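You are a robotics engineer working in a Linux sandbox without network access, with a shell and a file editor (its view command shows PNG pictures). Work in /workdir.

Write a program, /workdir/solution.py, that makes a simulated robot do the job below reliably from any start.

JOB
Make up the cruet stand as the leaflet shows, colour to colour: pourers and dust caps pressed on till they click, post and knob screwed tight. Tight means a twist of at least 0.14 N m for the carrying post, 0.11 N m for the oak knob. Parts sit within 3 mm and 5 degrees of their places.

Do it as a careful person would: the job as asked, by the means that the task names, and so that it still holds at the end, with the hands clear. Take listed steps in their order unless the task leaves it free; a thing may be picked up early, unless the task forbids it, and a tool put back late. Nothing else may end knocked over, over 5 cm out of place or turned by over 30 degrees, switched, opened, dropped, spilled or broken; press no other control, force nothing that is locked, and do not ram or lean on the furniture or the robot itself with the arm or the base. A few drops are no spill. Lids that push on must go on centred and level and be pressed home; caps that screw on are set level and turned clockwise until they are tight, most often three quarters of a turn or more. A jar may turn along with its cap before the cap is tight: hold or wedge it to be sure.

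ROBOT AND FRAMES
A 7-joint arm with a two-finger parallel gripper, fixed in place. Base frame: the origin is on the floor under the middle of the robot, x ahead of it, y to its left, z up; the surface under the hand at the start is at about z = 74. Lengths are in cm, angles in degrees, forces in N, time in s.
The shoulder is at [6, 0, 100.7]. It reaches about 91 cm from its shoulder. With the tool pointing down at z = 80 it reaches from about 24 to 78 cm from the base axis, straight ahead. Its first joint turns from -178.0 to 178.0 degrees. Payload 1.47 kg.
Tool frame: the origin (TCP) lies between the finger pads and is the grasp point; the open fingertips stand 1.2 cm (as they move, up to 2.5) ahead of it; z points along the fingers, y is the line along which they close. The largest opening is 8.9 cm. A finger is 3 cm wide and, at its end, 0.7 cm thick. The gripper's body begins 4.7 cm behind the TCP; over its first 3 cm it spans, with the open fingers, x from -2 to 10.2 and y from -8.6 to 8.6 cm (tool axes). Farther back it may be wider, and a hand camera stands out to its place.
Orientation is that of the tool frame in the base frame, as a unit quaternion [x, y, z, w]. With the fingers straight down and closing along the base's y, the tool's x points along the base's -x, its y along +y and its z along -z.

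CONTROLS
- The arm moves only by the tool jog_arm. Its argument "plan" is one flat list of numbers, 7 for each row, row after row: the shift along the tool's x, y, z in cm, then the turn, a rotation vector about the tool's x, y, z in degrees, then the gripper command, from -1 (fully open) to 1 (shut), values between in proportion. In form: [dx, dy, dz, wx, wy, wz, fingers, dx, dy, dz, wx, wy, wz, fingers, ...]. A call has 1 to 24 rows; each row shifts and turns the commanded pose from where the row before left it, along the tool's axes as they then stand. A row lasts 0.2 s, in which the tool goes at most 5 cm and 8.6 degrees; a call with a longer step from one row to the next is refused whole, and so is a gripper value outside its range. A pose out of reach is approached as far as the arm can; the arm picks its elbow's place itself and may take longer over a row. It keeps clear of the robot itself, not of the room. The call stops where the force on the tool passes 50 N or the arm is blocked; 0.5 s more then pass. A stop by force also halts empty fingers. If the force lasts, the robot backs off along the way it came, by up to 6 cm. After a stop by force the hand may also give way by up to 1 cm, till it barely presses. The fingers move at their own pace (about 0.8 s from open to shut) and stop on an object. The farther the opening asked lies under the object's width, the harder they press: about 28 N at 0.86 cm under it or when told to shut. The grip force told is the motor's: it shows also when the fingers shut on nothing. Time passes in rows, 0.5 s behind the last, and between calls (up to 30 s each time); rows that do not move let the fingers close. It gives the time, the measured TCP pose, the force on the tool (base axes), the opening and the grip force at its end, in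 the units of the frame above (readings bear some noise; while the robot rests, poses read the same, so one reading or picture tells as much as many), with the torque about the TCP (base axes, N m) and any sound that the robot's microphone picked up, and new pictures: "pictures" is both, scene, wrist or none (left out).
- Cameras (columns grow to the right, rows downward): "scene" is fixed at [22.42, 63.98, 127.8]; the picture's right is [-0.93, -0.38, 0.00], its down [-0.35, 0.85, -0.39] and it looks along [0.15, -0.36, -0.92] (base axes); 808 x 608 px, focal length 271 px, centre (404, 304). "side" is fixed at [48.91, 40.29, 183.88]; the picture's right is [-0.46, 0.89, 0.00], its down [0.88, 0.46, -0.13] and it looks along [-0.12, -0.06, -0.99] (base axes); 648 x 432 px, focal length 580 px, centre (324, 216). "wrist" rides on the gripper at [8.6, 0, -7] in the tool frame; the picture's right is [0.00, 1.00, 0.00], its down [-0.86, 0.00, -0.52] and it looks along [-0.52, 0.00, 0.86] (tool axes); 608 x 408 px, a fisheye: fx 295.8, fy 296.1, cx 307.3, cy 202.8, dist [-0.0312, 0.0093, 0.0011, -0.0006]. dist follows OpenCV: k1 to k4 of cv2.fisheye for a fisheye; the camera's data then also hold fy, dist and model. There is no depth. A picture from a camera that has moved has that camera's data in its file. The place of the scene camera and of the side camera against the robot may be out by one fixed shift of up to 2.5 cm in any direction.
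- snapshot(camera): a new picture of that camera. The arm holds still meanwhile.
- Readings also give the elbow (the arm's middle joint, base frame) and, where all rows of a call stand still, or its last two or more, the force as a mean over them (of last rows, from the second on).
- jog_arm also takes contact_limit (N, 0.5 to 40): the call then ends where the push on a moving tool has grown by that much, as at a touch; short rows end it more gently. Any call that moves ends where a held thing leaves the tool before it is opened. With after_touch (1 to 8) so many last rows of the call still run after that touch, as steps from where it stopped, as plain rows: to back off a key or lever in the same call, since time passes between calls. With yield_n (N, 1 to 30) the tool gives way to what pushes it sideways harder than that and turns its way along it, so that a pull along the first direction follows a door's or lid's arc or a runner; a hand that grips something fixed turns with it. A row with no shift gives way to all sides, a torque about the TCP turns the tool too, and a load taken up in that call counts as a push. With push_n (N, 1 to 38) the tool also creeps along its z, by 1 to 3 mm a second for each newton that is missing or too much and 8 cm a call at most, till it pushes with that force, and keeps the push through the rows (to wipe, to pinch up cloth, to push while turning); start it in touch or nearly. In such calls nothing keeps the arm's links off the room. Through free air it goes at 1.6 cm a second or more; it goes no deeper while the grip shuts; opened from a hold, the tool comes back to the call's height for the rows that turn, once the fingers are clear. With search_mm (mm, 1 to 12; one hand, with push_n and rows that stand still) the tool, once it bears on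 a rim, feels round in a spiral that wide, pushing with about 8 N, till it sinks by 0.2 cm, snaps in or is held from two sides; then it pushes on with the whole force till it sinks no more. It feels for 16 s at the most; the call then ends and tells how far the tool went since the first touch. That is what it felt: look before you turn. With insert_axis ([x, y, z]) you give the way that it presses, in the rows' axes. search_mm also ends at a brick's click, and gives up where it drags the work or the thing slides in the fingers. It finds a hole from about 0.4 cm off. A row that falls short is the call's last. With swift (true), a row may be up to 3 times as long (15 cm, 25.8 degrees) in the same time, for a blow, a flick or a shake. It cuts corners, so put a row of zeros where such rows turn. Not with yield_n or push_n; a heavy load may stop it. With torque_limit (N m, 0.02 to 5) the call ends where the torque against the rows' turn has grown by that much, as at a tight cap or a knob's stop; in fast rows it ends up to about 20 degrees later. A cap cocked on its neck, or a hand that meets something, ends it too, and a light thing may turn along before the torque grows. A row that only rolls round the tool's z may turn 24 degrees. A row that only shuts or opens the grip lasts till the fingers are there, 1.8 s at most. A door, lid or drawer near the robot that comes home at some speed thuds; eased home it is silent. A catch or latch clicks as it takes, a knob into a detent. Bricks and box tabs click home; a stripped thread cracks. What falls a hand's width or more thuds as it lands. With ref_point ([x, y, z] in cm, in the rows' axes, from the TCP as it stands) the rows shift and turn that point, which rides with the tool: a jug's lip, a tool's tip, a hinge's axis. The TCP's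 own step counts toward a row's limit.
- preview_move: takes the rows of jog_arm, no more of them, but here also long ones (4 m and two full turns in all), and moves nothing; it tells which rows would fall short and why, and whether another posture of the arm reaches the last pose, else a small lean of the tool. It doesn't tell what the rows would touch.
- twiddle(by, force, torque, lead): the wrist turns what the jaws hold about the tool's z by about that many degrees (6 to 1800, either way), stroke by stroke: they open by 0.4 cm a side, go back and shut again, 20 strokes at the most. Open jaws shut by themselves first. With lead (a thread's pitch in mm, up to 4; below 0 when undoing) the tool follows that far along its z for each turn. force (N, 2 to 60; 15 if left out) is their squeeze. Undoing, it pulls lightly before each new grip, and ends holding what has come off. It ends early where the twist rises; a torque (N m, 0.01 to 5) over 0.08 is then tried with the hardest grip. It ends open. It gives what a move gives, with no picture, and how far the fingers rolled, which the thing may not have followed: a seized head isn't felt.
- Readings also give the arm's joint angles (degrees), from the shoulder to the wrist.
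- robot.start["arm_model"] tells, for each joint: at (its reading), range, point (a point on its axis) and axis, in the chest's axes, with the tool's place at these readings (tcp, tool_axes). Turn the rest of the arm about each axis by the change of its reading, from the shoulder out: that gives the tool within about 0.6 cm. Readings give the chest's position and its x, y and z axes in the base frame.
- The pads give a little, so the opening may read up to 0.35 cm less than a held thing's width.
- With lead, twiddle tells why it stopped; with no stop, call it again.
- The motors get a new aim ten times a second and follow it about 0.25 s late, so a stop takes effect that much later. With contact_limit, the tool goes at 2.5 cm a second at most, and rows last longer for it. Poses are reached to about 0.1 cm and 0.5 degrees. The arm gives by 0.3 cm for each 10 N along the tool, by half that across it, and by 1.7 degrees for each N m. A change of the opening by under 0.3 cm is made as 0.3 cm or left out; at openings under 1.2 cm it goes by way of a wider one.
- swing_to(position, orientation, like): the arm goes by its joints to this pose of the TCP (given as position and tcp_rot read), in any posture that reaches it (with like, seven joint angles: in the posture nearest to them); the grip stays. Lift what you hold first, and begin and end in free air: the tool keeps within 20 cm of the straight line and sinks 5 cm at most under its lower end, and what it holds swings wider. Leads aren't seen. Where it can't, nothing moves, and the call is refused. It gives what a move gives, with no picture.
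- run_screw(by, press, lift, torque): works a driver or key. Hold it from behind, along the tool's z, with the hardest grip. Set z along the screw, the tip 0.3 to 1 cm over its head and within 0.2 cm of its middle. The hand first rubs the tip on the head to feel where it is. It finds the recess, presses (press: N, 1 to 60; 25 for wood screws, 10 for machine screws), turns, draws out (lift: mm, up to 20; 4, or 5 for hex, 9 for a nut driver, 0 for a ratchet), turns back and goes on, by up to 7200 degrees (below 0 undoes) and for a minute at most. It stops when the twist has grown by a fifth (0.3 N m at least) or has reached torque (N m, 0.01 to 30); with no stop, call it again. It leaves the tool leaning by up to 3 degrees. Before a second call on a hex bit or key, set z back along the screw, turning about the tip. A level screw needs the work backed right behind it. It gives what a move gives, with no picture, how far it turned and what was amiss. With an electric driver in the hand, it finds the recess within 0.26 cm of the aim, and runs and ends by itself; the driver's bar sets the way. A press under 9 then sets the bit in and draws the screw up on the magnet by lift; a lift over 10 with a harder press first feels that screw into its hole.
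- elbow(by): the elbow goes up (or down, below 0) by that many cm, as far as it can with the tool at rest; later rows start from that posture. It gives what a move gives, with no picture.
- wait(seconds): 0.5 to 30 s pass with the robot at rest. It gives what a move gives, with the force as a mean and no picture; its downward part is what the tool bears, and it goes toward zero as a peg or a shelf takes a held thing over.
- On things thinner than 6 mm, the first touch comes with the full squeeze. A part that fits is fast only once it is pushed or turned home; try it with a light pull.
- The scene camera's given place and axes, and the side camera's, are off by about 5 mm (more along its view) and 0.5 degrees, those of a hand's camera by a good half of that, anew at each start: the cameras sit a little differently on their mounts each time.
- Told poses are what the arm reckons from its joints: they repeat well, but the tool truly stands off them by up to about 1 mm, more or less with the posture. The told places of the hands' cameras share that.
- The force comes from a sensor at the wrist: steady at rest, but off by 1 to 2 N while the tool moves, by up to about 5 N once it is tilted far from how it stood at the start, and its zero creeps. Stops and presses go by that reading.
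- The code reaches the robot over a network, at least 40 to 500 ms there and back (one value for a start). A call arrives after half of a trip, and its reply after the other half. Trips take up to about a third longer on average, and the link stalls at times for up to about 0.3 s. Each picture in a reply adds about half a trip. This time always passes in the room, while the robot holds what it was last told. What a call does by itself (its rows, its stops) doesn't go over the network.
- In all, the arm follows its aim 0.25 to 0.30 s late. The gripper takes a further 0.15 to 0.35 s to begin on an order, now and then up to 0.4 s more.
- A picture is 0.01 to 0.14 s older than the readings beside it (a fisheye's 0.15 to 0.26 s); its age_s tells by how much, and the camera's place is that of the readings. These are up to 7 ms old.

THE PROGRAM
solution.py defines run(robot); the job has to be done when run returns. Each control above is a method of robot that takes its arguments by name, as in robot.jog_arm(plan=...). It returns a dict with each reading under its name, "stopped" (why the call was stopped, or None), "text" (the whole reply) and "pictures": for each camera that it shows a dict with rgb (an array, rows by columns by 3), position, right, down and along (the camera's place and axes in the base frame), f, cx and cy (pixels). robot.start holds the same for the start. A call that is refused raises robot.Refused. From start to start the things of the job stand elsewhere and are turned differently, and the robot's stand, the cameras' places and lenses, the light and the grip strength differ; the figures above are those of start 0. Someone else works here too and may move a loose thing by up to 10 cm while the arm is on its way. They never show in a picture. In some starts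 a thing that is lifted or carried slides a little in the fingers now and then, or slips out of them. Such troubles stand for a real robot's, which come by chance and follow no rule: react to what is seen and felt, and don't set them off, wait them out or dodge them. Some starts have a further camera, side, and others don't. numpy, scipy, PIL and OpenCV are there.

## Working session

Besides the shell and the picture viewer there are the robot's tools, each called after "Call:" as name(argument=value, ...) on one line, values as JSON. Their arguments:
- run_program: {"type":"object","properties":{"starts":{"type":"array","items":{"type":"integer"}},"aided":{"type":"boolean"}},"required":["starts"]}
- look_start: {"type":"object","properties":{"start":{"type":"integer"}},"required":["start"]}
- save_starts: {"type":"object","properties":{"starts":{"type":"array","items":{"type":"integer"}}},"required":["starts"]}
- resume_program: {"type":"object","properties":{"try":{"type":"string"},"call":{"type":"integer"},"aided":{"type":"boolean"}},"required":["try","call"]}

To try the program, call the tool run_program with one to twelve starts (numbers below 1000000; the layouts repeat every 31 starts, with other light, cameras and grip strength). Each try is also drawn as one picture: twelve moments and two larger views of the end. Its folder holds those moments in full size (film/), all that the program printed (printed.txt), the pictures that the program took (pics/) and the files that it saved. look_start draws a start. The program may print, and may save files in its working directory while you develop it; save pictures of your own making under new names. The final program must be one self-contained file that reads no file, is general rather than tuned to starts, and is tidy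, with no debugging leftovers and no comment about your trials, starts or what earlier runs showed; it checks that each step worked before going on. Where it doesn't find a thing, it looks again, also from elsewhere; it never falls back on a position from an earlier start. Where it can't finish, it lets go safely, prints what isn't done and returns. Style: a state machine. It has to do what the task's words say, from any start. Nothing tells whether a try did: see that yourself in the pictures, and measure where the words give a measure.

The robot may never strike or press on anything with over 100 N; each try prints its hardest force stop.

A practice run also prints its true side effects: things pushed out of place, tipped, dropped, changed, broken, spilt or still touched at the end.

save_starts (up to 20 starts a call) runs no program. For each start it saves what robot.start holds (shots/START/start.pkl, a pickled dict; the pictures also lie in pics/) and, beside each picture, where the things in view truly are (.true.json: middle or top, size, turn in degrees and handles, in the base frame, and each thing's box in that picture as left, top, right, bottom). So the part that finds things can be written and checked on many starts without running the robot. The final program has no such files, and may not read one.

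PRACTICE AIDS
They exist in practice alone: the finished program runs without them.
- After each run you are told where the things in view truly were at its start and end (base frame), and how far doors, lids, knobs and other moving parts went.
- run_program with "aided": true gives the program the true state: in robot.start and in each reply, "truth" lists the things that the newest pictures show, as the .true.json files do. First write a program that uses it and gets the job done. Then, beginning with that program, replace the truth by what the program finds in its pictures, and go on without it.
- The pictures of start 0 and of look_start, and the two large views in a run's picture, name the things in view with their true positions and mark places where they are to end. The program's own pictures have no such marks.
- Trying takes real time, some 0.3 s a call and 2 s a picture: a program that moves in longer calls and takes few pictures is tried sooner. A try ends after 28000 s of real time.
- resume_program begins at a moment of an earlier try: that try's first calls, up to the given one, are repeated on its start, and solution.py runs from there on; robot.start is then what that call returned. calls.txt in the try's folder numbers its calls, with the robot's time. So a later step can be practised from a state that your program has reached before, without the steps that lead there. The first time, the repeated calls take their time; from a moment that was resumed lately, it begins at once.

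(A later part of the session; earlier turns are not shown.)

```bash
cd /workdir; cat src/a_head* src/b_vision* src/c_parts*
```

```text
import itertools
import math
from collections import Counter
from contextlib import suppress
from dataclasses import dataclass, replace

import cv2
import numpy as np
from scipy.ndimage import center_of_mass
from scipy.spatial.transform import Rotation

# Lengths are in cm, angles in degrees unless a name says otherwise.
TABLE = 74.0
UP = np.array([0.0, 0.0, 1.0])
COLOURS = ("blue", "red", "yellow", "green")


class Trouble(Exception):
    """The job can't go on."""


class Stuck(Trouble):
    """The arm didn't get to a pose."""


class Slipped(Exception):
    """The part is no longer in the fingers as it was taken."""


def unit(v):
    return v / np.maximum(np.linalg.norm(v, axis=-1, keepdims=True), 1e-9)


def wrap(angle):
    return (angle + 180.0) % 360.0 - 180.0


def heading(angle):
    return np.array([math.cos(math.radians(angle)), math.sin(math.radians(angle)), 0.0])


def bearing(v):
    return math.degrees(math.atan2(v[1], v[0]))


def turn(vector):
    """The rotation matrix of a rotation vector in degrees."""
    return cv2.Rodrigues(np.radians(np.asarray(vector, float)))[0]


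def tipped(tilt, yaw):
    """The axes of something that is tilted from upright towards a bearing."""
    return turn(tilt * heading(yaw + 90))


def at_height(point, z):
    return np.array([point[0], point[1], z], float)


def gap(a, b):
    """The distance between two points as seen from above."""
    return math.hypot(a[0] - b[0], a[1] - b[1])


# ---------------------------------------------------------------- pictures

# Hue at which a tint begins, is full, begins to fade and ends; least saturation.
TINTS = {
    "red": ((-24, -14, 11, 19), 0.38),
    "wood": ((12, 21, 35, 40), 0.26),
    "yellow": ((30, 35, 56, 66), 0.38),
    "green": ((66, 82, 135, 155), 0.24),
    "blue": ((190, 205, 240, 255), 0.28),
}


class View:
    """A picture of the hand camera, balanced so that the table is white."""

    def __init__(self, picture, fix=np.zeros(6)):
        self.told_axes = np.array([picture[k] for k in ("right", "down", "along")], float).T
        self.told_origin = np.array(picture["position"], float)
        self.focal = np.array([picture["f"], picture.get("fy", picture["f"])], float)
        self.centre = np.array([picture["cx"], picture["cy"]], float)
        self.dist = picture.get("dist") if picture.get("model") == "fisheye" else None
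        self.correct(fix)
        rgb = np.asarray(picture["rgb"], np.float32)[..., :3]
        some = rgb[::4, ::4].reshape(-1, 3)
        high, low = some.max(1), some.min(1)
        pale = some[(high > 90) & (high < 252) & (high - low < 0.27 * high)]
        if len(pale) > 200:
            white = np.median(pale[pale.max(1) >= np.percentile(pale.max(1), 30)], axis=0)
        else:
            white = np.full(3, 200, np.float32)
        self.rgb = cv2.GaussianBlur(rgb / white, (0, 0), 0.6)
        hue, self.saturation, self.value = cv2.split(cv2.cvtColor(self.rgb, cv2.COLOR_RGB2HSV))
        self.hue = (hue + 60) % 360 - 60
        self.maps = {}

    def correct(self, fix):
        """Applies the camera's shift and turn on its mount."""
        self.origin = self.told_origin + self.told_axes @ fix[:3]
        self.axes = self.told_axes @ turn(fix[3:])

    def _bend(self, angle):
        k, s = self.dist, angle * angle
        return 1 + s * (k[0] + s * (k[1] + s * (k[2] + s * k[3])))

    def project(self, points):
        d = (points - self.origin) @ self.axes
        if self.dist is None:
            return self.centre + self.focal * d[..., :2] / np.maximum(d[..., 2:], 1e-3)
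        off = np.maximum(np.hypot(d[..., :1], d[..., 1:2]), 1e-9)
        angle = np.minimum(np.arctan2(off, d[..., 2:]), 1.7)
        return self.centre + self.focal * d[..., :2] * angle * self._bend(angle) / off

    def ray(self, pixels):
        flat = (np.asarray(pixels, float) - self.centre) / self.focal
        if self.dist is None:
            return unit(np.concatenate([flat, np.ones_like(flat[..., :1])], -1)) @ self.axes.T
        angle = bent = np.linalg.norm(flat, axis=-1, keepdims=True)
        for _ in range(5):
            angle = bent / self._bend(angle)
        return np.concatenate([unit(flat) * np.sin(angle), np.cos(angle)], -1) @ self.axes.T

    def hit(self, pixels, z):
        """Where the pixels' rays meet the level z; far away for rays that don't."""
        d = self.ray(pixels)
        return self.origin + d * (self.origin[2] - z) / np.maximum(-d[..., 2:], 1e-3)

    def scale(self, point):
        """Pixels for each cm at a point."""
        return self.focal[0] / np.linalg.norm(point - self.origin)

    def tint(self, name):
        """The saturation of the pixels that have this hue."""
        if name not in self.maps:
            a, b, c, d = TINTS[name][0]
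            window = np.clip(np.minimum((self.hue - a) / (b - a), (d - self.hue) / (d - c)), 0, 1)
            self.maps[name] = self.saturation * window * np.clip((self.value - 0.08) / 0.08, 0, 1)
        return self.maps[name]

    @staticmethod
    def read(image, pixels):
        """Values at an array of pixels with two leading axes; NaN outside the picture."""
        pixels = pixels.astype(np.float32)
        return cv2.remap(image, pixels[..., 0], pixels[..., 1], cv2.INTER_LINEAR, borderValue=(math.nan,) * 3)


class Shape:
    """A round part, by its profile of (radius, height) corners, anticlockwise.

    A profile of two corners is a painted band on a larger body.
    """

    def __init__(self, *profile, count=48):
        self.profile = np.array(profile, float)
        self.painted = len(profile) == 2
        self.middle = self.profile[:, 1].mean()
        self.radius = self.profile[:, 0].max()
        self.around = np.linspace(-math.pi, math.pi, count, endpoint=False)

    def _covered(self, marks, eye):
        """Which marks have the solid itself before or behind them."""
        angle, r, z = marks[:, :3].T
        points = np.stack([r * np.cos(angle), r * np.sin(angle), z], 1)[:, None]
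        sight = points + np.arange(-3, 3, 0.2)[:, None] * unit(points - eye)
        radius = np.interp(sight[..., 2], self.profile[:, 1], self.profile[:, 0], 0, 0)
        return np.any(np.hypot(sight[..., 0], sight[..., 1]) < radius - 0.12, 1)

    def outline(self, eye):
        """Points of the outline seen from eye, with their tangents and outward directions."""
        distance, towards = math.hypot(eye[0], eye[1]), math.atan2(eye[1], eye[0])
        corners, marks = self.profile, []
        steps = np.roll(corners, -1, 0) - corners
        along = unit(steps)
        normal = along[:, ::-1] * [1, -1]
        offset = normal[:, 1] * (eye[2] - corners[:, 1]) - normal[:, 0] * corners[:, 0]
        facing = normal[:, :1] * distance * np.cos(self.around) + offset[:, None] > 0
        for i, (r, z) in enumerate(corners):
            if self.painted:
                rim, out = facing[0], -along[i]
            else:
                rim, out = facing[i] != facing[i - 1], normal[i] + normal[i - 1]
            if r > 0 and (self.painted or np.dot(along[i], normal[i - 1]) < 0):
                marks += [(a, r, z, 1, 0, 0, *out) for a in self.around[rim]]
            if abs(offset[i]) < abs(normal[i, 0]) * distance and not (self.painted and i) and normal[i, 0] > 0:
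                edge = math.acos(-offset[i] / (normal[i, 0] * distance))
                length = np.linalg.norm(steps[i]) * math.sin(math.atan2(distance, abs(eye[2] - z)))
                count = round(length / self.radius * len(self.around) / (2 * math.pi))
                for share, a in itertools.product((np.arange(count) + 0.5) / max(count, 1), (edge, -edge)):
                    marks.append((a, *(corners[i] + share * steps[i]), 0, *along[i], *normal[i]))
        m = np.array(marks).reshape(-1, 8)
        if corners[0, 0] == 0:
            m = m[~self._covered(m, np.array([distance, 0, eye[2]]))]
        c, s = np.cos(m[:, 0] + towards), np.sin(m[:, 0] + towards)
        return (np.stack([m[:, 1] * c, m[:, 1] * s, m[:, 2]], 1),
                np.stack([m[:, 4] * c - m[:, 3] * s, m[:, 4] * s + m[:, 3] * c, m[:, 5]], 1),
                np.stack([m[:, 6] * c, m[:, 6] * s, m[:, 7]], 1))


def find_edges(view, shape, tint, origin, axes, reach):
    """Looks across a shape's outline for where its tint ends.

    Gives the outline's points (in the shape's frame), their normals in the picture,
    the edges found, and for each whether it is a true edge.
    """
    points, tangents, outward = shape.outline((view.origin - origin) @ axes)
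    if not len(points):
        return points, np.zeros((0, 2)), np.zeros((0, 2)), np.zeros(0, bool)
    nudged = np.stack([points, points + 0.01 * tangents, points + 0.01 * outward])
    pixels, ahead, beyond = view.project(nudged @ axes.T + origin)
    normals = unit((ahead - pixels)[:, ::-1] * [1, -1])
    normals *= np.where(np.sum(normals * (beyond - pixels), 1) < 0, -1, 1)[:, None]

    def across(image, offsets):
        return view.read(image, pixels[:, None] + offsets[..., None] * normals[:, None])

    offsets = np.arange(-reach - 1, reach + 1.1, 0.5)
    values = across(view.tint(tint), offsets)
    fall = np.nan_to_num(values[:, :-4] - values[:, 4:])
    best = np.argmax(fall * np.exp(-0.5 * (offsets[2:-2] / (1.3 * reach)) ** 2), 1)
    rows, least = np.arange(len(points)), TINTS[tint][1]
    true = (fall[rows, best] > 0.3 * least) & (values[rows, best] > 0.8 * least)
    # The tint tells which edge it is; the plain colours tell where it lies.
    near = offsets[best + 2, None] + np.arange(-2.5, 3.1, 0.5)
    colours = np.nan_to_num(across(view.rgb, near))
    change = colours[:, 3:] - colours[:, :-3]
    steep = np.einsum("nkc,nc->nk", change, colours[:, 9] - colours[:, 2])
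    weight = np.maximum(steep - 0.6 * steep.max(1, keepdims=True), 1e-9)
    shift = np.sum(weight * (near[:, :-3] + 0.75), 1) / weight.sum(1)
    return points, normals, pixels + shift[:, None] * normals, true


def settle(scene, start, spread, reaches=(6, 3, 2)):
    """Fits parameters so that the outlines of scene(parameters) lie on the edges in the pictures.

    scene gives a list of (view, shape, tint, origin, axes); spread tells how far each parameter
    may be from its start. Returns the parameters and, for each outline, the share that was found.
    """
    start, spread = np.array(start, float), np.array(spread, float)
    values, free = start.copy(), np.flatnonzero(spread)

    def misses(trial):
        return [np.sum((view.project(e[0] @ axes.T + origin) - e[2]) * e[1], 1)
                for (view, _, _, origin, axes), e in zip(scene(trial), edges)]

    for reach in reaches:
        edges = [find_edges(*item, reach) for item in scene(values)]
        true = np.concatenate([e[3] for e in edges])
        miss = np.concatenate(misses(values))
        slope = np.stack([(np.concatenate(misses(values + 0.01 * np.eye(len(values))[i])) - miss) / 0.01
                          for i in free], 1) * spread[free]
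        step, drift = np.zeros(len(free)), ((values - start)[free] / spread[free])
        for width in np.geomspace(reach, max(0.5, reach / 5), 5):
            weight = 0.5 * true / (1 + ((miss + slope @ step) / width) ** 2) ** 2
            step = -np.linalg.solve(slope.T * weight @ slope + np.eye(len(free)), slope.T * weight @ miss + drift)
        values[free] += step * spread[free]
    found = [np.sum(e[3] * np.exp(-(m / 1.2) ** 2)) / max(len(m), 1) for m, e in zip(misses(values), edges)]
    return values, np.array(found)


# ---------------------------------------------------------------- the parts

BASE_TOP = TABLE + 2.9
WELLS = {"blue": (4.7, -4.7, 0), "red": (-4.7, -4.7, 0), "yellow": (4.7, 4.7, 0), "green": (-4.7, 4.7, 0)}
RING = Shape((3.39, 0), (2.84, 0))
LEVEL = np.eye(3)
LEAFLET_SLOPE = math.tan(math.radians(30))


@dataclass(frozen=True)
class Kind:
    """A sort of part. Heights are of its foot, or counted up from its foot."""

    name: str
    rest: float            # where it waits
    entry: float           # where it first meets the stand
    seat: float            # where it ends
    hold: float            # the fingertips when it is gripped upright
    waist: float           # the middle of what is gripped
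    width: float           # between the fingers
    body: tuple            # cylinders (radius, top) that cover it
    shape: Shape = None    # its coloured or wooden piece, as far as it shows when it waits
    area: tuple = None     # least and most of that piece that a camera sees, in cm2
    likeness: float = 0    # least share of that piece's outline to believe in it
    whole: Shape = None    # all of that piece
    tilts: tuple = (0,)    # at which it comes to rest after a fall
    torque: float = 0      # N m to screw it home
    lead: float = 0        # of its thread, in mm
    turns: float = 0       # that its thread takes
    clicks: bool = False

    @property
    def length(self):
        return self.body[-1][1]

    @property
    def balls(self):
        """Balls (height, radius) along its axis that cover it."""
        bottoms = [0] + [top for _, top in self.body]
        return [(height, radius) for (radius, top), bottom in zip(self.body, bottoms)
                for height in np.linspace(min(bottom + radius, top), top, math.ceil((top - bottom) / 2) + 1)]

    def foot_height(self, tilt):
        """Of its foot over what it rests on at this tilt."""
        return {0: 0, 180: self.length}.get(abs(tilt), self.width / 2 - self.waist * math.cos(math.radians(tilt)))


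BALL = [(round(1.9 * math.sin(a), 3), 2.87 - 1.9 * math.cos(a)) for a in np.linspace(0, math.pi, 13)]
POST = Kind("post", rest=74.5, entry=78.2, seat=76.8, hold=16.5, waist=17.7, width=2.27,
            body=((1.2, 19.0), (0.3, 20.4)), torque=0.2, lead=1.0, turns=4)
CRUET = Kind("cruet", rest=TABLE, entry=76.9, seat=75.2, hold=11.7, waist=12.7, width=2.27,
             body=((2.45, 11.0), (1.3, 13.8)), shape=Shape((2.41, 4.0), (2.42, 7.87)), area=(2, 70), likeness=0.45)
COLLAR = Kind("collar", rest=TABLE, entry=89.0, seat=86.4, hold=0.05, waist=0.6, width=3.94, body=((2.0, 1.1),),
              shape=Shape((1.27, 0.1), (1.97, 0.15), (2.02, 1.1), (1.25, 1.1)), area=(4, 16), likeness=0.6)
POURER = Kind("pourer", rest=75.4, entry=89.0, seat=87.2, hold=1.8, waist=2.35, width=2.6,
              body=((1.3, 3.3), (0.45, 7.2)), shape=Shape((0, 2.0), (1.28, 2.0), (1.28, 2.85), (0, 2.85)),
              area=(0.8, 9), likeness=0.35, tilts=(0, 90), clicks=True,
              whole=Shape((0, 0), (0.72, 0), (0.87, 0.4), (0.87, 1.8), (1.28, 1.81), (1.28, 2.85), (0, 2.85)))
CAP = Kind("cap", rest=TABLE, entry=94.4, seat=93.0, hold=0.5, waist=0.9, width=1.47, body=((0.75, 1.8),),
           shape=Shape((0, 0), (0.71, 0), (0.74, 1.62), (0.55, 1.82), (0, 1.82), count=32),
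           area=(1.1, 4.5), likeness=0.65, tilts=(0, 90, 180), clicks=True)
KNOB = Kind("knob", rest=TABLE, entry=97.2, seat=96.0, hold=1.4, waist=2.87, width=3.82, body=((1.9, 4.8),),
            shape=Shape(*BALL), area=(7, 19), likeness=0.6, whole=Shape((0, 0), (1.05, 0), (1.05, 1.3), *BALL[3:]),
            tilts=(0, 72), torque=0.16, lead=0.7, turns=6)
RACK = {"red": 0.0, "green": 4.5, "blue": 9.0, "yellow": 13.5, None: 18.8}


@dataclass(eq=False)
class Part:
    """One part; its colour is that of the well it belongs to."""

    kind: Kind
    colour: str = None
    foot: np.ndarray = None
    tilt: float = 0.0
    yaw: float = 0.0       # the bearing towards which it is tilted
    astray: bool = False   # it was dropped or put down, and may rest any way round
    fitted: bool = False

    def __str__(self):
        return f"{self.kind.name} ({self.colour})" if self.colour else self.kind.name

    @property
    def tint(self):
        return "wood" if self.kind in (COLLAR, KNOB) else self.colour

    @property
    def shape(self):
        return self.kind.whole if self.astray and self.kind.whole else self.kind.shape

    @property
    def lies(self):
        return 45 < abs(self.tilt) < 135

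    @property
    def racked(self):
        return self.kind.rest > TABLE and not self.astray

    @property
    def raised(self):
        """Whether it rests in the rack or on the stand rather than on the table."""
        return self.foot[2] - self.kind.foot_height(self.tilt) > TABLE + 0.3

    @property
    def lift(self):
        """How far it has to rise to be clear."""
        return 3.3 if self.raised else 2.0

    @property
    def up(self):
        return tipped(self.tilt, self.yaw)[:, 2]

    @property
    def waist(self):
        return self.foot + self.kind.waist * self.up

    def at(self, foot, tilt=0.0, yaw=0.0):
        """The same part, thought of as being there."""
        return replace(self, foot=foot, tilt=tilt, yaw=yaw)

    def adopt(self, other):
        self.foot, self.tilt, self.yaw = other.foot, other.tilt, other.yaw

    def item(self, view):
        return view, self.shape, self.tint, self.foot, tipped(self.tilt, self.yaw)

    def blocks(self):
        if not self.tilt:
            return [block(self.foot, radius, self.foot[2] + top) for radius, top in self.kind.body]
        centres = [(self.foot + height * self.up, radius) for height, radius in self.kind.balls]
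        return [block(centre, radius, centre[2] + radius) for centre, radius in centres]


def plan_grid(x, y, z):
    return np.stack([*np.meshgrid(x, y, indexing="ij"), np.full((len(x), len(y)), z)], -1)


def spot_base(view):
    """Looks for the four coloured rings; gives x, y and turn of the base, or None."""
    grid = plan_grid(np.arange(-60, 90, 0.4), np.arange(-75, 90, 0.4), BASE_TOP)
    pixels = view.project(grid)
    radius = np.hypot(*np.mgrid[-13:14, -13:14]) * 0.4
    ring, beside = abs(radius - 3.1) < 0.45, (abs(radius - 3.1) > 0.9) & (radius < 5.2)
    kernel = np.float32(ring / ring.sum() - beside / beside.sum())
    likeness = {}
    for colour in COLOURS:
        tinted = np.clip(np.nan_to_num(view.read(view.tint(colour), pixels)) / TINTS[colour][1] * 2 - 0.7, 0, 1)
        likeness[colour] = np.clip(cv2.dilate(cv2.filter2D(tinted, -1, kernel), np.ones((3, 3))), 0, None) ** 0.5
    best, found = 0.47, None
    for yaw in range(-180, 180, 5):
        score = sum(np.roll(likeness[c], -np.round(turn(yaw * UP) @ WELLS[c] / 0.4).astype(int)[:2], (0, 1))
                    for c in COLOURS) / 4
        if score.max() > best:
            best, found = score.max(), np.array([*grid[np.unravel_index(score.argmax(), score.shape)][:2], yaw])
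    return found


def rings(view, base):
    return [(view, RING, c, at_height(base, BASE_TOP) + turn(base[2] * UP) @ WELLS[c], LEVEL) for c in COLOURS]


def calibrate(views, base):
    """Finds the base and how the camera sits on its mount, from several views of the rings."""
    def scene(values):
        for view in views:
            view.correct(values[3:])
        return [item for view in views for item in rings(view, values[:3])]

    values, found = settle(scene, [*base, 0, 0, 0, 0, 0, 0], [1, 1, 3, 0.3, 0.3, 0.6, 0.3, 0.3, 0.3], (9, 6, 4, 2, 2))
    return values[:3], values[3:], found


def shows_right_end(cap, view):
    """From 1, where the end of a cap that faces the camera is open or shut as it should be, to -1."""
    axes = tipped(cap.tilt, cap.yaw)
    facing = unit(view.origin - cap.waist) @ axes[:, 2]
    ring = np.array([heading(angle) for angle in range(0, 360, 45)])
    points = cap.foot + (np.array([0.15 * ring, 0.6 * ring]) + (facing > 0) * cap.kind.length * UP) @ axes.T
    middle, rim = view.read(view.value, view.project(points)).mean(1)
    shut = np.clip(np.nan_to_num(middle / max(rim, 0.01), nan=0.75) / 0.2 - 3.75, -1, 1)
    return shut * np.clip(3 * facing, -1, 1)


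def locate(guess, views, spread=0.5, rise=0.0):
    """Fits a part near where it is thought to be; gives it as seen, and the share of its outline in each view."""
    def posed(p):
        return guess.at(p[:3] - guess.kind.waist * tipped(guess.tilt, p[3])[:, 2], guess.tilt, p[3])

    reach = min(max(spread * max(view.scale(guess.foot) for view in views), 3), 10)
    values, found = settle(lambda p: [*map(posed(p).item, views)], [*guess.waist, guess.yaw],
                           [spread, spread, rise, 15 * guess.lies], (reach, 0.6 * reach, 2))
    seen = posed(values)
    if seen.kind is CAP and seen.astray:
        found *= [0.85 + 0.2 * shows_right_end(seen, view) for view in views]
    return seen, found


def blobs(part, view):
    """The middle and the area, in pixels, of each patch that has this part's tint."""
    tint = view.tint(part.tint)
    count, labels, boxes, _ = cv2.connectedComponentsWithStats(np.uint8(tint > TINTS[part.tint][1]))
    for label in range(1, count):
        left, top, width, height, area = boxes[label]
        if 12 <= area <= 25000:
            window = np.s_[top:top + height, left:left + width]
            weight = np.float32(labels[window] == label)
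            if part.shape.painted:
                weight = np.maximum(weight * tint[window] - 0.8 * np.percentile(tint[window][weight > 0], 95), 0)
            yield np.array(center_of_mass(weight))[::-1] + (left, top), area


def spot(part, view, plausible):
    """All ways in which the picture seems to show this part, as pairs of the part seen and how well it fits."""
    kind, shape, sightings = part.kind, part.shape, []
    stances = list(itertools.product((TABLE, BASE_TOP), kind.tilts)) if part.astray else [(kind.rest, 0)]
    for (pixel, area), (floor, tilt) in itertools.product(blobs(part, view), stances):
        middle = view.hit(pixel, floor + kind.foot_height(tilt) + shape.middle * math.cos(math.radians(tilt)))
        if shape.painted:
            middle = middle + 0.8 * shape.radius * unit(at_height(middle - view.origin, 0))
        if kind.area[0] < area / view.scale(middle) ** 2 < kind.area[1] and plausible(middle, floor):
            guesses = [part.at(middle - shape.middle * tipped(tilt, yaw)[:, 2], tilt, yaw)
                       for yaw in range(0, 360, 30 if 0 < tilt < 180 else 360)]
            fits = [locate(guess, [view], 0.5 * shape.radius) for guess in guesses]
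            sightings += sorted(((seen, found[0]) for seen, found in fits), key=lambda fit: fit[1])[-2:]
    return sightings


def spot_leaflet(views, base):
    """Finds the leaning leaflet by the layout of its print; gives its foot's middle and its bearing."""
    def patches(*boxes):
        return np.array([(aside + a * wide, height + b * high) for aside, height, wide, high in boxes
                         for a in (-1, 0, 1) for b in (-1, 0, 1)])

    printed = patches((-10, 4.5, 2.7, 2.4), (-10, 4.5, 1.5, 1.5), (10, 4, 1.7, 0.9), (15.3, 19.3, 2.5, 0.8), (-5, 19.3, 1.7, 1))
    blank = patches(*[(aside, 4.4, 2.6, 2.3) for aside in (-16.8, -3.3, 3.4, 16.8)], (-15, 12, 3, 2))
    aside, height = np.vstack([printed, blank]).T
    weights = np.concatenate([np.full(len(printed), 1.0), np.full(len(blank), -1.0)])
    inks = [cv2.GaussianBlur(np.clip((0.65 - view.rgb.min(2)) / 0.25, 0, 1) - 0.5, (0, 0), 2) for view in views]
    best = np.array([bearing(base), 26.0, 0.0])
    for spans, steps in (((60, 19, 32), (4, 1.5, 1.5)), ((4, 2, 2), (1, 0.4, 0.4))):
        angles, depths, shifts = (middle + np.arange(-span, span + 0.1, step) for middle, span, step in zip(best, spans, steps))
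        trials, scores = np.array(list(itertools.product(depths, shifts))), []
        for angle in angles:
            out, left = heading(angle), heading(angle + 90)
            sheet = aside[:, None] * left + height[:, None] * (UP + LEAFLET_SLOPE * out)
            points = at_height(base, TABLE) + (trials @ [out, left])[:, None] + sheet
            scores.append(sum(np.nan_to_num(view.read(ink, view.project(points))) for view, ink in zip(views, inks)) @ weights)
        i, j = np.unravel_index(np.argmax(scores), np.shape(scores))
        best = np.array([angles[i], *trials[j]])
    return at_height(base, TABLE) + best[1:] @ [heading(best[0]), heading(best[0] + 90)], best[0]
```

```bash
cd /workdir; cat src/d_room* src/e_table* src/f_arm*
```

```text
# ---------------------------------------------------------------- room to move in
# A pose is (x, y, z, twist, pitch). At twist 0 the camera is on the side away from the
# shoulder; pitch tips the fingers towards the camera's side.

SHOULDER = np.array([6.0, 0.0, 100.7])
UPPER_ARM, FOREARM, STRETCH, FOLD = 29.8, 35.1, 63.9, 17.0
LEAST_PITCH, MOST_PITCH = -41, 71
MAST, MAST_RADIUS = np.array([-10.5, 16.5]), 3.0
MAST_AZIMUTH = 105     # further left, the forearm passes the robot's mast only with the elbow swung right
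OPEN = 8.88
FINGERTIP = 2.5        # ahead of the TCP, with the fingers nearly shut
MARGIN = 0.4           # the least room in which to take or fit a part
CAMERA = np.array([8.6, 0.0, -7.0])


def azimuth(points):
    points = np.asarray(points, float)
    return np.degrees(np.arctan2(points[..., 1] - SHOULDER[1], points[..., 0] - SHOULDER[0]))


def pose_at(point, twist=0.0, pitch=0.0):
    return np.array([*point[:3], twist, pitch], float)


def raised(pose, by):
    return pose + [0, 0, by, 0, 0]


def tool_axes(poses):
    yaw, pitch = np.radians(azimuth(poses) - poses[..., 3]), np.radians(poses[..., 4:5])
    level = np.stack([np.cos(yaw), np.sin(yaw), 0 * yaw], -1)
    return np.stack([level * np.cos(pitch) + UP * np.sin(pitch), np.cross(-UP, level),
                     level * np.sin(pitch) - UP * np.cos(pitch)], -1)


def between(a, b, step):
    """Poses from a (left out) to b, at most step cm and 8 degrees apart."""
    angle = abs(b[3] - a[3]) + abs(b[4] - a[4]) + 1.3 * abs(wrap(azimuth(b) - azimuth(a)))
    count = max(1, math.ceil(np.linalg.norm(b[:3] - a[:3]) / step), math.ceil(angle / 8.0))
    return a + np.outer(np.arange(1, count + 1) / count, b - a)


def hand_balls(width):
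    """Balls (x, y, z, radius) in the tool's frame that cover the hand."""
    half = width / 2
    tip = math.sqrt(5.7 ** 2 - (half - 0.8) ** 2) - 3.18
    balls = [(9.2, 0, -7.6, 2.4), (6.3, 0, -10.5, 1.5), (0, 0, -10.5, 3.8), (0, 0, -14.5, 4.6),
             (-4.5, 0, -14.5, 3.0), (0, 0, -20, 4.8), (0, 0, -25, 5.0)]
    for s in (1, -1):
        balls += [(0, 1.8 * s, -6.9, 2.3), (0, s * (half + 2.4), -5.6, 2.0), (0, s * (half / 2 + 3.6), -9, 1.8),
                  (0, s * (half + 1.0), tip - 3.6, 1.6), (0, s * (half + 0.45), tip - 0.5, 0.55)]
        balls += [(x, s * (half + 0.45), tip - back, 0.55) for x in (-1, 1) for back in (0.5, 1.7)]
    return np.array(balls, float)


def block(centre, radius, top, half=(0, 0), yaw=0):
    """An obstacle: an upright cylinder, or a box with half sides."""
    return (centre[0], centre[1], radius, top, *half, math.cos(math.radians(yaw)), math.sin(math.radians(yaw)))


def distance(blocks, points):
    """From each point to the nearest block."""
    x, y, radius, top, half_x, half_y, c, s = np.array(blocks, np.float32).reshape(-1, 8).T
    points = points.astype(np.float32)
    dx, dy = points[..., :1] - x, points[..., 1:2] - y
    u, v = np.maximum(abs(dx * c + dy * s) - half_x, 0), np.maximum(abs(dy * c - dx * s) - half_y, 0)
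    aside, above = np.maximum(np.sqrt(u * u + v * v) - radius, 0), np.maximum(points[..., 2:] - top, 0)
    return np.sqrt(np.min(aside * aside + above * above, -1, initial=1e4))


class Space:
    """Tells how much room the arm has, with its opening and its load, and finds ways."""

    def __init__(self, blocks, walls, width, load=()):
        self.blocks, self.walls = np.array(blocks), walls
        self.hand = hand_balls(width)
        self.load = np.array(load, float).reshape(-1, 4)

    def room(self, poses):
        """The least clearance at each pose; negative where the pose is out of reach."""
        axes, tcp = tool_axes(poses), poses[:, :3]
        along, out = axes[:, :, 2], at_height(-SHOULDER, 0) + tcp * [1, 1, 0]
        wrist = tcp - 24.7 * along - 7.6 * unit(out - along * np.sum(out * along, 1, keepdims=True))
        span = np.linalg.norm(wrist - SHOULDER, axis=1, keepdims=True)
        line = (wrist - SHOULDER) / span
        part = (span ** 2 + UPPER_ARM ** 2 - FOREARM ** 2) / (2 * span)
        elbow = SHOULDER + part * line + np.sqrt(np.maximum(UPPER_ARM ** 2 - part ** 2, 0)) * unit(UP - line * line[:, 2:])
        balls = np.vstack([self.hand, self.load])
        centres = np.concatenate([tcp[:, None] + balls[:, :3] @ axes.transpose(0, 2, 1),
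                                  wrist[:, None] + np.linspace(0, 0.84, 7)[:, None] * (elbow - wrist)[:, None]], 1)
        radii = np.concatenate([balls[:, 3], [6.0] + [5.2] * 6])
        things = np.minimum(distance(self.blocks, centres), self.walls(centres)) - radii
        table = (centres[..., 2] - radii - TABLE)[:, radii > 1]
        mast = np.linalg.norm(centres[:, :len(balls), :2] - MAST, axis=2) - MAST_RADIUS - balls[:, 3]
        reach = np.column_stack([STRETCH - span, span - FOLD, np.linalg.norm(out, axis=1) - 20,
                                 poses[:, 4] - LEAST_PITCH, MOST_PITCH - poses[:, 4]])
        return np.hstack([things, table, mast, MARGIN + 4 * reach]).min(1)

    def way(self, start, goal, height_cost=0.0, margin=2.0):
        """The corners of a way from start to goal that keeps this margin, except near its ends; or None."""
        ends = np.array([start, goal])
        tight = np.maximum(self.room(ends), -2)

        def clear(pairs):
            runs = [between(a, b, 2.0) for a, b in pairs]
            poses = np.vstack(runs)
            from_ends = np.linalg.norm(poses[:, None, :3] - ends[:, :3], axis=2)
            need = np.min(tight + 0.04 * margin ** 2 * from_ends, 1, initial=margin)
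            spare = self.room(poses) - need
            return np.minimum.reduceat(spare, np.cumsum([0] + [len(r) for r in runs[:-1]])) > -0.15

        def cost(a, b):
            length = np.linalg.norm(b[..., :3] - a[..., :3], axis=-1) + 0.5 * abs(b[..., 3] - a[..., 3]) / 8
            return length * (1 + height_cost * ((a[..., 2] + b[..., 2]) / 2 - TABLE))

        sides = []
        for end in ends:
            out, left = heading(azimuth(end)), heading(azimuth(end) + 90)
            levels = [z for z in {end[2], *ends[:, 2], end[2] + 3, end[2] + 8, 101, 107, 115} if z >= end[2]]
            corners = [pose_at(at_height(end[:3] + a * out + b * left, z), *end[3:])
                       for a in (0, 7, -7, -16, -27) for b in (0, 10, -10) for z in levels]
            sides.append(np.array(corners)[clear([(end, c) for c in corners])])
        first, last = sides
        order = np.argsort(cost(start, first)[:, None] + cost(first[:, None], last) + cost(last, goal), axis=None)
        for batch in np.array_split(order, len(order) // 25 + 1):
            pairs = [(first[i // len(last)], last[i % len(last)]) for i in batch]
            for pair in itertools.compress(pairs, clear(pairs) if pairs else ()):
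                return [*pair, goal]
        return None


# ---------------------------------------------------------------- what is on the table

class Table:
    """Where the base, the rack, the leaflet and the parts are, as last seen."""

    def __init__(self):
        self.base = self.rack = self.leaflet = self.held = None
        self.sides = (0.0, 0.0)
        self.homes = []
        self.parts = [Part(POST), *(Part(kind, colour) for kind in (CRUET, COLLAR, POURER, CAP) for colour in COLOURS),
                      Part(KNOB)]

    def of(self, kind, colour=None):
        return next(p for p in self.parts if p.kind is kind and p.colour == colour)

    def waiting(self, *kinds):
        return [p for p in self.parts if p.kind in kinds and not p.fitted and p is not self.held]

    def due(self):
        """The kind of part that the leaflet asks for next, or None."""
        return next((p.kind for p in self.parts if not p.fitted), None)

    def column(self, part):
        """The part and all others that belong over the same spot of the base."""
        return [p for p in self.parts if p is part or (p.fitted and p.colour == part.colour)]

    def place_for(self, part):
        well = turn(self.base[2] * UP) @ WELLS[part.colour] if part.colour else 0
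        return at_height(self.base, part.kind.seat) + well

    def at_place(self, part):
        place = self.place_for(part)
        return gap(part.foot, place) < 1.5 and part.foot[2] > place[2] - 0.5

    def furniture(self, sunk=0.0):
        """The blocks of the base and the rack."""
        blocks = [block(self.base, 0, BASE_TOP - sunk, (8.7, 8.7), self.base[2])]
        if self.rack is not None:
            blocks.append(block(self.rack + 9.5 * heading(self.rack[2]), 0, 77.1 - sunk, (12.1, 2.8), self.rack[2]))
        return blocks

    def blocks(self, skip=(), sunk=0.0):
        return self.furniture(sunk) + [block for p in self.parts if p.foot is not None and p not in (self.held, *skip)
                                       for block in p.blocks()]

    def walls(self, points):
        """From each point to the leaflet or the wall behind it."""
        foot, angle = self.leaflet
        depth, aside = (points - foot) @ heading(angle), (points - foot) @ heading(angle + 90)
        before = ((points[..., 2] - TABLE) * LEAFLET_SLOPE - depth) / math.hypot(1, LEAFLET_SLOPE)
        sheet = np.hypot(np.maximum(before, 0), np.maximum(abs(aside) - 21.5, 0))
        return np.minimum(sheet, 18 - depth)

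    def bounds(self, points):
        """The same, with the two ends of the work place."""
        aside = (points - self.leaflet[0]) @ heading(self.leaflet[1] + 90)
        return np.min([self.walls(points), aside - self.sides[0], self.sides[1] - aside], 0)

    def space(self, width, load=(), skip=(), sunk=0.0):
        return Space(self.blocks(skip, sunk), self.bounds, width, load)

    def shows(self, view, point, skip=()):
        """Whether a point is within reach and no known thing hides it."""
        sight = point + np.arange(0, 25, 0.7)[:, None] * unit(view.origin - point)
        return (20 < gap(point, SHOULDER) < 92 and self.walls(sight[:6]).min() > 0
                and distance(self.blocks(skip), sight).min() > 0)

    def free_spots(self):
        """Clear spots, best first. They lie between places where parts stood, and so on the table."""
        spots = np.array([a + share * (b - a) for a, b in itertools.combinations(self.homes, 2)
                          for share in (0.25, 0.5, 0.75)])
        clear = np.minimum(distance(self.blocks(), spots), self.bounds(spots))
        inwards = spots @ heading(self.leaflet[1])
        score = (np.minimum(clear, 12) + np.minimum(inwards - inwards.min(), 12)
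                 - 0.3 * abs(np.linalg.norm((spots - SHOULDER)[:, :2], axis=1) - 52))
        chosen = []
        for i in np.argsort(-score):
            if clear[i] > 4 and azimuth(spots[i]) < MAST_AZIMUTH and all(gap(spots[i], s) > 6 for s in chosen):
                chosen.append(spots[i])
        return chosen

    def move_base(self, base):
        """Takes the base's new place and, if it has really moved, that of all that stands on it."""
        moved = gap(base, self.base) > 0.4 or abs(wrap(base[2] - self.base[2])) > 3
        for part in self.parts:
            if part.fitted and moved:
                arm = part.foot - at_height(self.base, 0)
                part.foot = at_height(base, 0) + turn((base[2] - self.base[2]) * UP) @ arm
        self.base = base

    def see_base(self, view):
        """Checks the base's place in a picture; tells whether it was seen."""
        for attempt in range(2):
            guess = spot_base(view) if attempt else self.base
            if guess is not None:
                base, found = settle(lambda p: rings(view, p), guess, [0.5, 0.5, 2], (7, 4, 2) if attempt else (4, 2, 2))
                if np.sort(found)[-3:].mean() > 0.3:
                    self.move_base(base)
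                    return True
        return False

    def see_rack(self, views):
        """Finds the rack, and so the post, by the row of pourers; tells whether it was seen."""
        inside = [p for p in self.waiting(POURER, POST) if p.racked]
        pourers = [p for p in inside if p.kind is POURER]

        def slotted(part, rack):
            return part.at(at_height(rack + RACK[part.colour] * heading(rack[2]), part.kind.rest))

        def fit(guess):
            rack, found = settle(lambda r: [slotted(p, r).item(view) for p in pourers for view in views],
                                 guess, [0.4, 0.4, 2], (4, 2))
            return np.sort(found.reshape(len(pourers), -1))[:, -2:].mean(), rack

        score, rack = fit(self.rack) if self.rack is not None and pourers else (0, None)
        for view in views if score < POURER.likeness else ():
            row = [(RACK[p.colour], seen.foot) for p in pourers
                   for seen, found in spot(p, view, lambda point, _: self.shows(view, point, inside)) if found > 0.25]
            for (a, first), (b, second) in itertools.product(row, row):
                if (b > a or len(pourers) == 1) and abs(gap(first, second) - (b - a)) < 0.6:
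                    yaw = bearing(second - first) if b > a else self.rack[2]
                    score, rack = max((score, rack), fit(at_height(first - a * heading(yaw), yaw)), key=lambda f: f[0])
            if score > 1.3 * POURER.likeness:
                break
        if score >= POURER.likeness:
            self.rack = rack
            for part in inside:
                part.adopt(slotted(part, rack))
        return score >= POURER.likeness

    def see_part(self, part, views, near=None):
        """Searches the pictures for a loose part, anywhere or near a point; tells whether it was seen."""
        sightings = []

        def plausible(point, floor):
            return ((near is None or gap(point, near) < 14) and self.shows(view, point, [part])
                    and (floor == TABLE or distance(self.furniture(), at_height(point, TABLE)) == 0)
                    and (part.astray or all(gap(point, seen.foot) > 0.8 for seen, _ in sightings)))

        for view in views:
            for guess, found in spot(part, view, plausible):
                if found > 0.8 * part.kind.likeness:
                    seen, found = locate(guess, views, 0.3, float(guess.raised))
                    sightings.append((seen, np.sort(found)[-2:].mean()))
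        sightings = [(seen, score - 0.01 * max(gap(seen.foot, self.base) - 25, 0)) for seen, score in sightings
                     if score > part.kind.likeness]
        if sightings:
            part.adopt(max(sightings, key=lambda sighting: sighting[1])[0])
        return bool(sightings)

    def see_astray(self, part, views, near=None):
        """The same, for a part that may have fallen."""
        known, part.astray = part.astray, True
        seen = bool(part.shape) and self.see_part(part, views, near)
        part.astray = known or seen
        return seen

    def confirm(self, part, views):
        """Fits a part where it is thought to be; tells whether the pictures show it there."""
        rack_seen = part.racked and self.see_rack(views)
        if not part.shape:
            return rack_seen
        seen, found = locate(part, views, 0.2 if part.racked else 0.4)
        if found.max() > part.kind.likeness:
            part.adopt(seen)
        return found.max() > part.kind.likeness

    def identify(self, views):
        """Finds the parts whose places aren't known, the large ones first."""
        for kind in (CRUET, POURER, POST, KNOB, COLLAR, CAP):
            for part in self.waiting(kind):
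                if part.foot is None and part.racked:
                    self.see_rack(views)
                elif part.foot is None and part.shape:
                    self.see_part(part, views)

    def fence(self, margin):
        """Widens the work place to this margin beyond the outermost parts."""
        foot, angle = self.leaflet
        aside = (np.array([SHOULDER] + [p.foot for p in self.parts if p.foot is not None]) - foot) @ heading(angle + 90)
        self.sides = (min(self.sides[0], aside.min() - margin), max(self.sides[1], aside.max() + margin))

    def update(self, view):
        """Follows the parts that stand on the table in a new picture."""
        unseen = []
        for part in self.waiting(CRUET, KNOB, COLLAR, CAP):
            if part.foot is not None and not part.astray:
                seen, found = locate(part, [view])
                if found[0] <= part.kind.likeness:
                    unseen.append(part)
                elif np.linalg.norm(seen.foot - view.origin) < 30 or gap(seen.foot, part.foot) > 0.5:
                    part.adopt(seen)
        for part in unseen:
            self.see_part(part, [view], part.foot)


# ---------------------------------------------------------------- the arm

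class Arm:
    """Moves the hand through poses and keeps the latest readings."""

    def __init__(self, robot):
        self.robot = robot
        self.fingers = -1.0
        self.fix = np.zeros(6)
        self.heard = ""
        self.elbow_right = False
        self.take(robot.start)

    def take(self, reply):
        self.reply = reply
        self.position = np.array(reply["position"], float)
        self.axes = Rotation.from_quat(reply["tcp_rot"]).as_matrix()
        self.width = reply["width"]
        self.joints = np.array(reply["joint angles"], float)
        self.heard += str(reply.get("heard") or "")
        self.fell_short = "out of reach" in reply["text"]
        twist = azimuth(self.position) - bearing(self.axes[:, 1]) - 90
        pitch = math.degrees(math.asin(self.axes[2, 0]))
        self.pose = pose_at(self.position, self.joints[6] + wrap(twist - self.joints[6]), pitch)
        return reply

    def jog(self, rows, pictures="none", **options):
        """Runs rows of six numbers; tells whether they ran to their end."""
        for begin in range(0, len(rows), 24):
            plan = [float(v) for row in rows[begin:begin + 24] for v in (*row, self.fingers)]
            shown = pictures if begin + 24 >= len(rows) else "none"
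            if self.take(self.robot.jog_arm(plan=plan, pictures=shown, **options))["stopped"] or self.fell_short:
                return False
        return True

    def follow(self, corners, step=4.0, rest=0, **options):
        """Goes straight from corner to corner, then rests for some rows."""
        rows, pose, place, axes = [], self.pose, self.position, self.axes
        for corner in corners:
            if rows and np.allclose(corner, pose):
                continue
            rows += [np.zeros(6)] * bool(rows)
            for pose in between(pose, corner, step):
                spin = Rotation.from_matrix(axes.T @ tool_axes(pose)).as_rotvec(degrees=True)
                count = math.ceil(np.linalg.norm(spin) / 8.5 + 1e-9)
                for _ in range(count):
                    rows.append([*(pose[:3] - place) @ axes / count, *spin / count])
                    axes = axes @ turn(spin / count)
                place = pose[:3]
        return self.jog(rows + [np.zeros(6)] * rest, **options)

    def rise(self, by):
        self.follow([raised(self.pose, by)], 1.2)

    def trim(self, pose, tip=np.zeros(3), within=0.05):
        """Corrects the pose until a point that rides with the tool is in its place."""
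        for _ in range(3):
            miss = pose[:3] + tool_axes(pose) @ tip - self.position - self.axes @ tip
            if np.linalg.norm(miss[:2]) < within and abs(miss[2]) < 2 * within:
                break
            self.jog([[*miss @ self.axes, 0, 0, 0], np.zeros(6)])

    def set_fingers(self, width, now=True):
        self.fingers = float(np.clip(1 - 2 * width / OPEN, -1, 1))
        if now:
            self.jog([np.zeros(6)])

    def bear_down(self, most):
        """Presses straight down in small steps, up to a force; tells whether something clicked."""
        start = self.position
        for _ in range(14):
            if "snap" in self.heard or self.reply["ft_force"][2] > most or self.position[2] < start[2] - 0.6:
                break
            step = at_height(start - self.position, -0.2)
            self.jog([[*step @ self.axes / 2, 0, 0, 0]] * 2 + [np.zeros(6)])
        return "snap" in self.heard

    def ease(self):
        """Backs off until the hand no longer presses down."""
        start = self.position
        for _ in range(4):
            push = self.reply["ft_force"][2]
            if push < 4 or self.position[2] > start[2] + 0.1:
                break
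            self.jog([[*at_height(start - self.position, 0.035 * push) @ self.axes, 0, 0, 0], np.zeros(6)])

    def look(self):
        """The picture that came with the last move, or a new one."""
        pictures = self.reply.pop("pictures", None) or {}
        if "wrist" not in pictures:
            pictures = self.robot.snapshot(camera="wrist")["pictures"]
        return View(pictures["wrist"], self.fix)

    def swing_elbow(self, right=False):
        """Brings the elbow upright, or out to the right; the hand must be in free air."""
        like = np.array([azimuth(self.position), self.joints[1], 0, self.joints[3], 0, self.joints[5], self.pose[3]])
        if right:
            like[1] = 45
            like += (-45, 0, 80, 0, -45, 0, 10)
        self.elbow_right = right
        try:
            self.take(self.robot.swing_to(position=self.reply["position"], orientation=self.reply["tcp_rot"],
                                          like=like.tolist()))
        except self.robot.Refused:
            self.take(self.robot.elbow(by=15))
```

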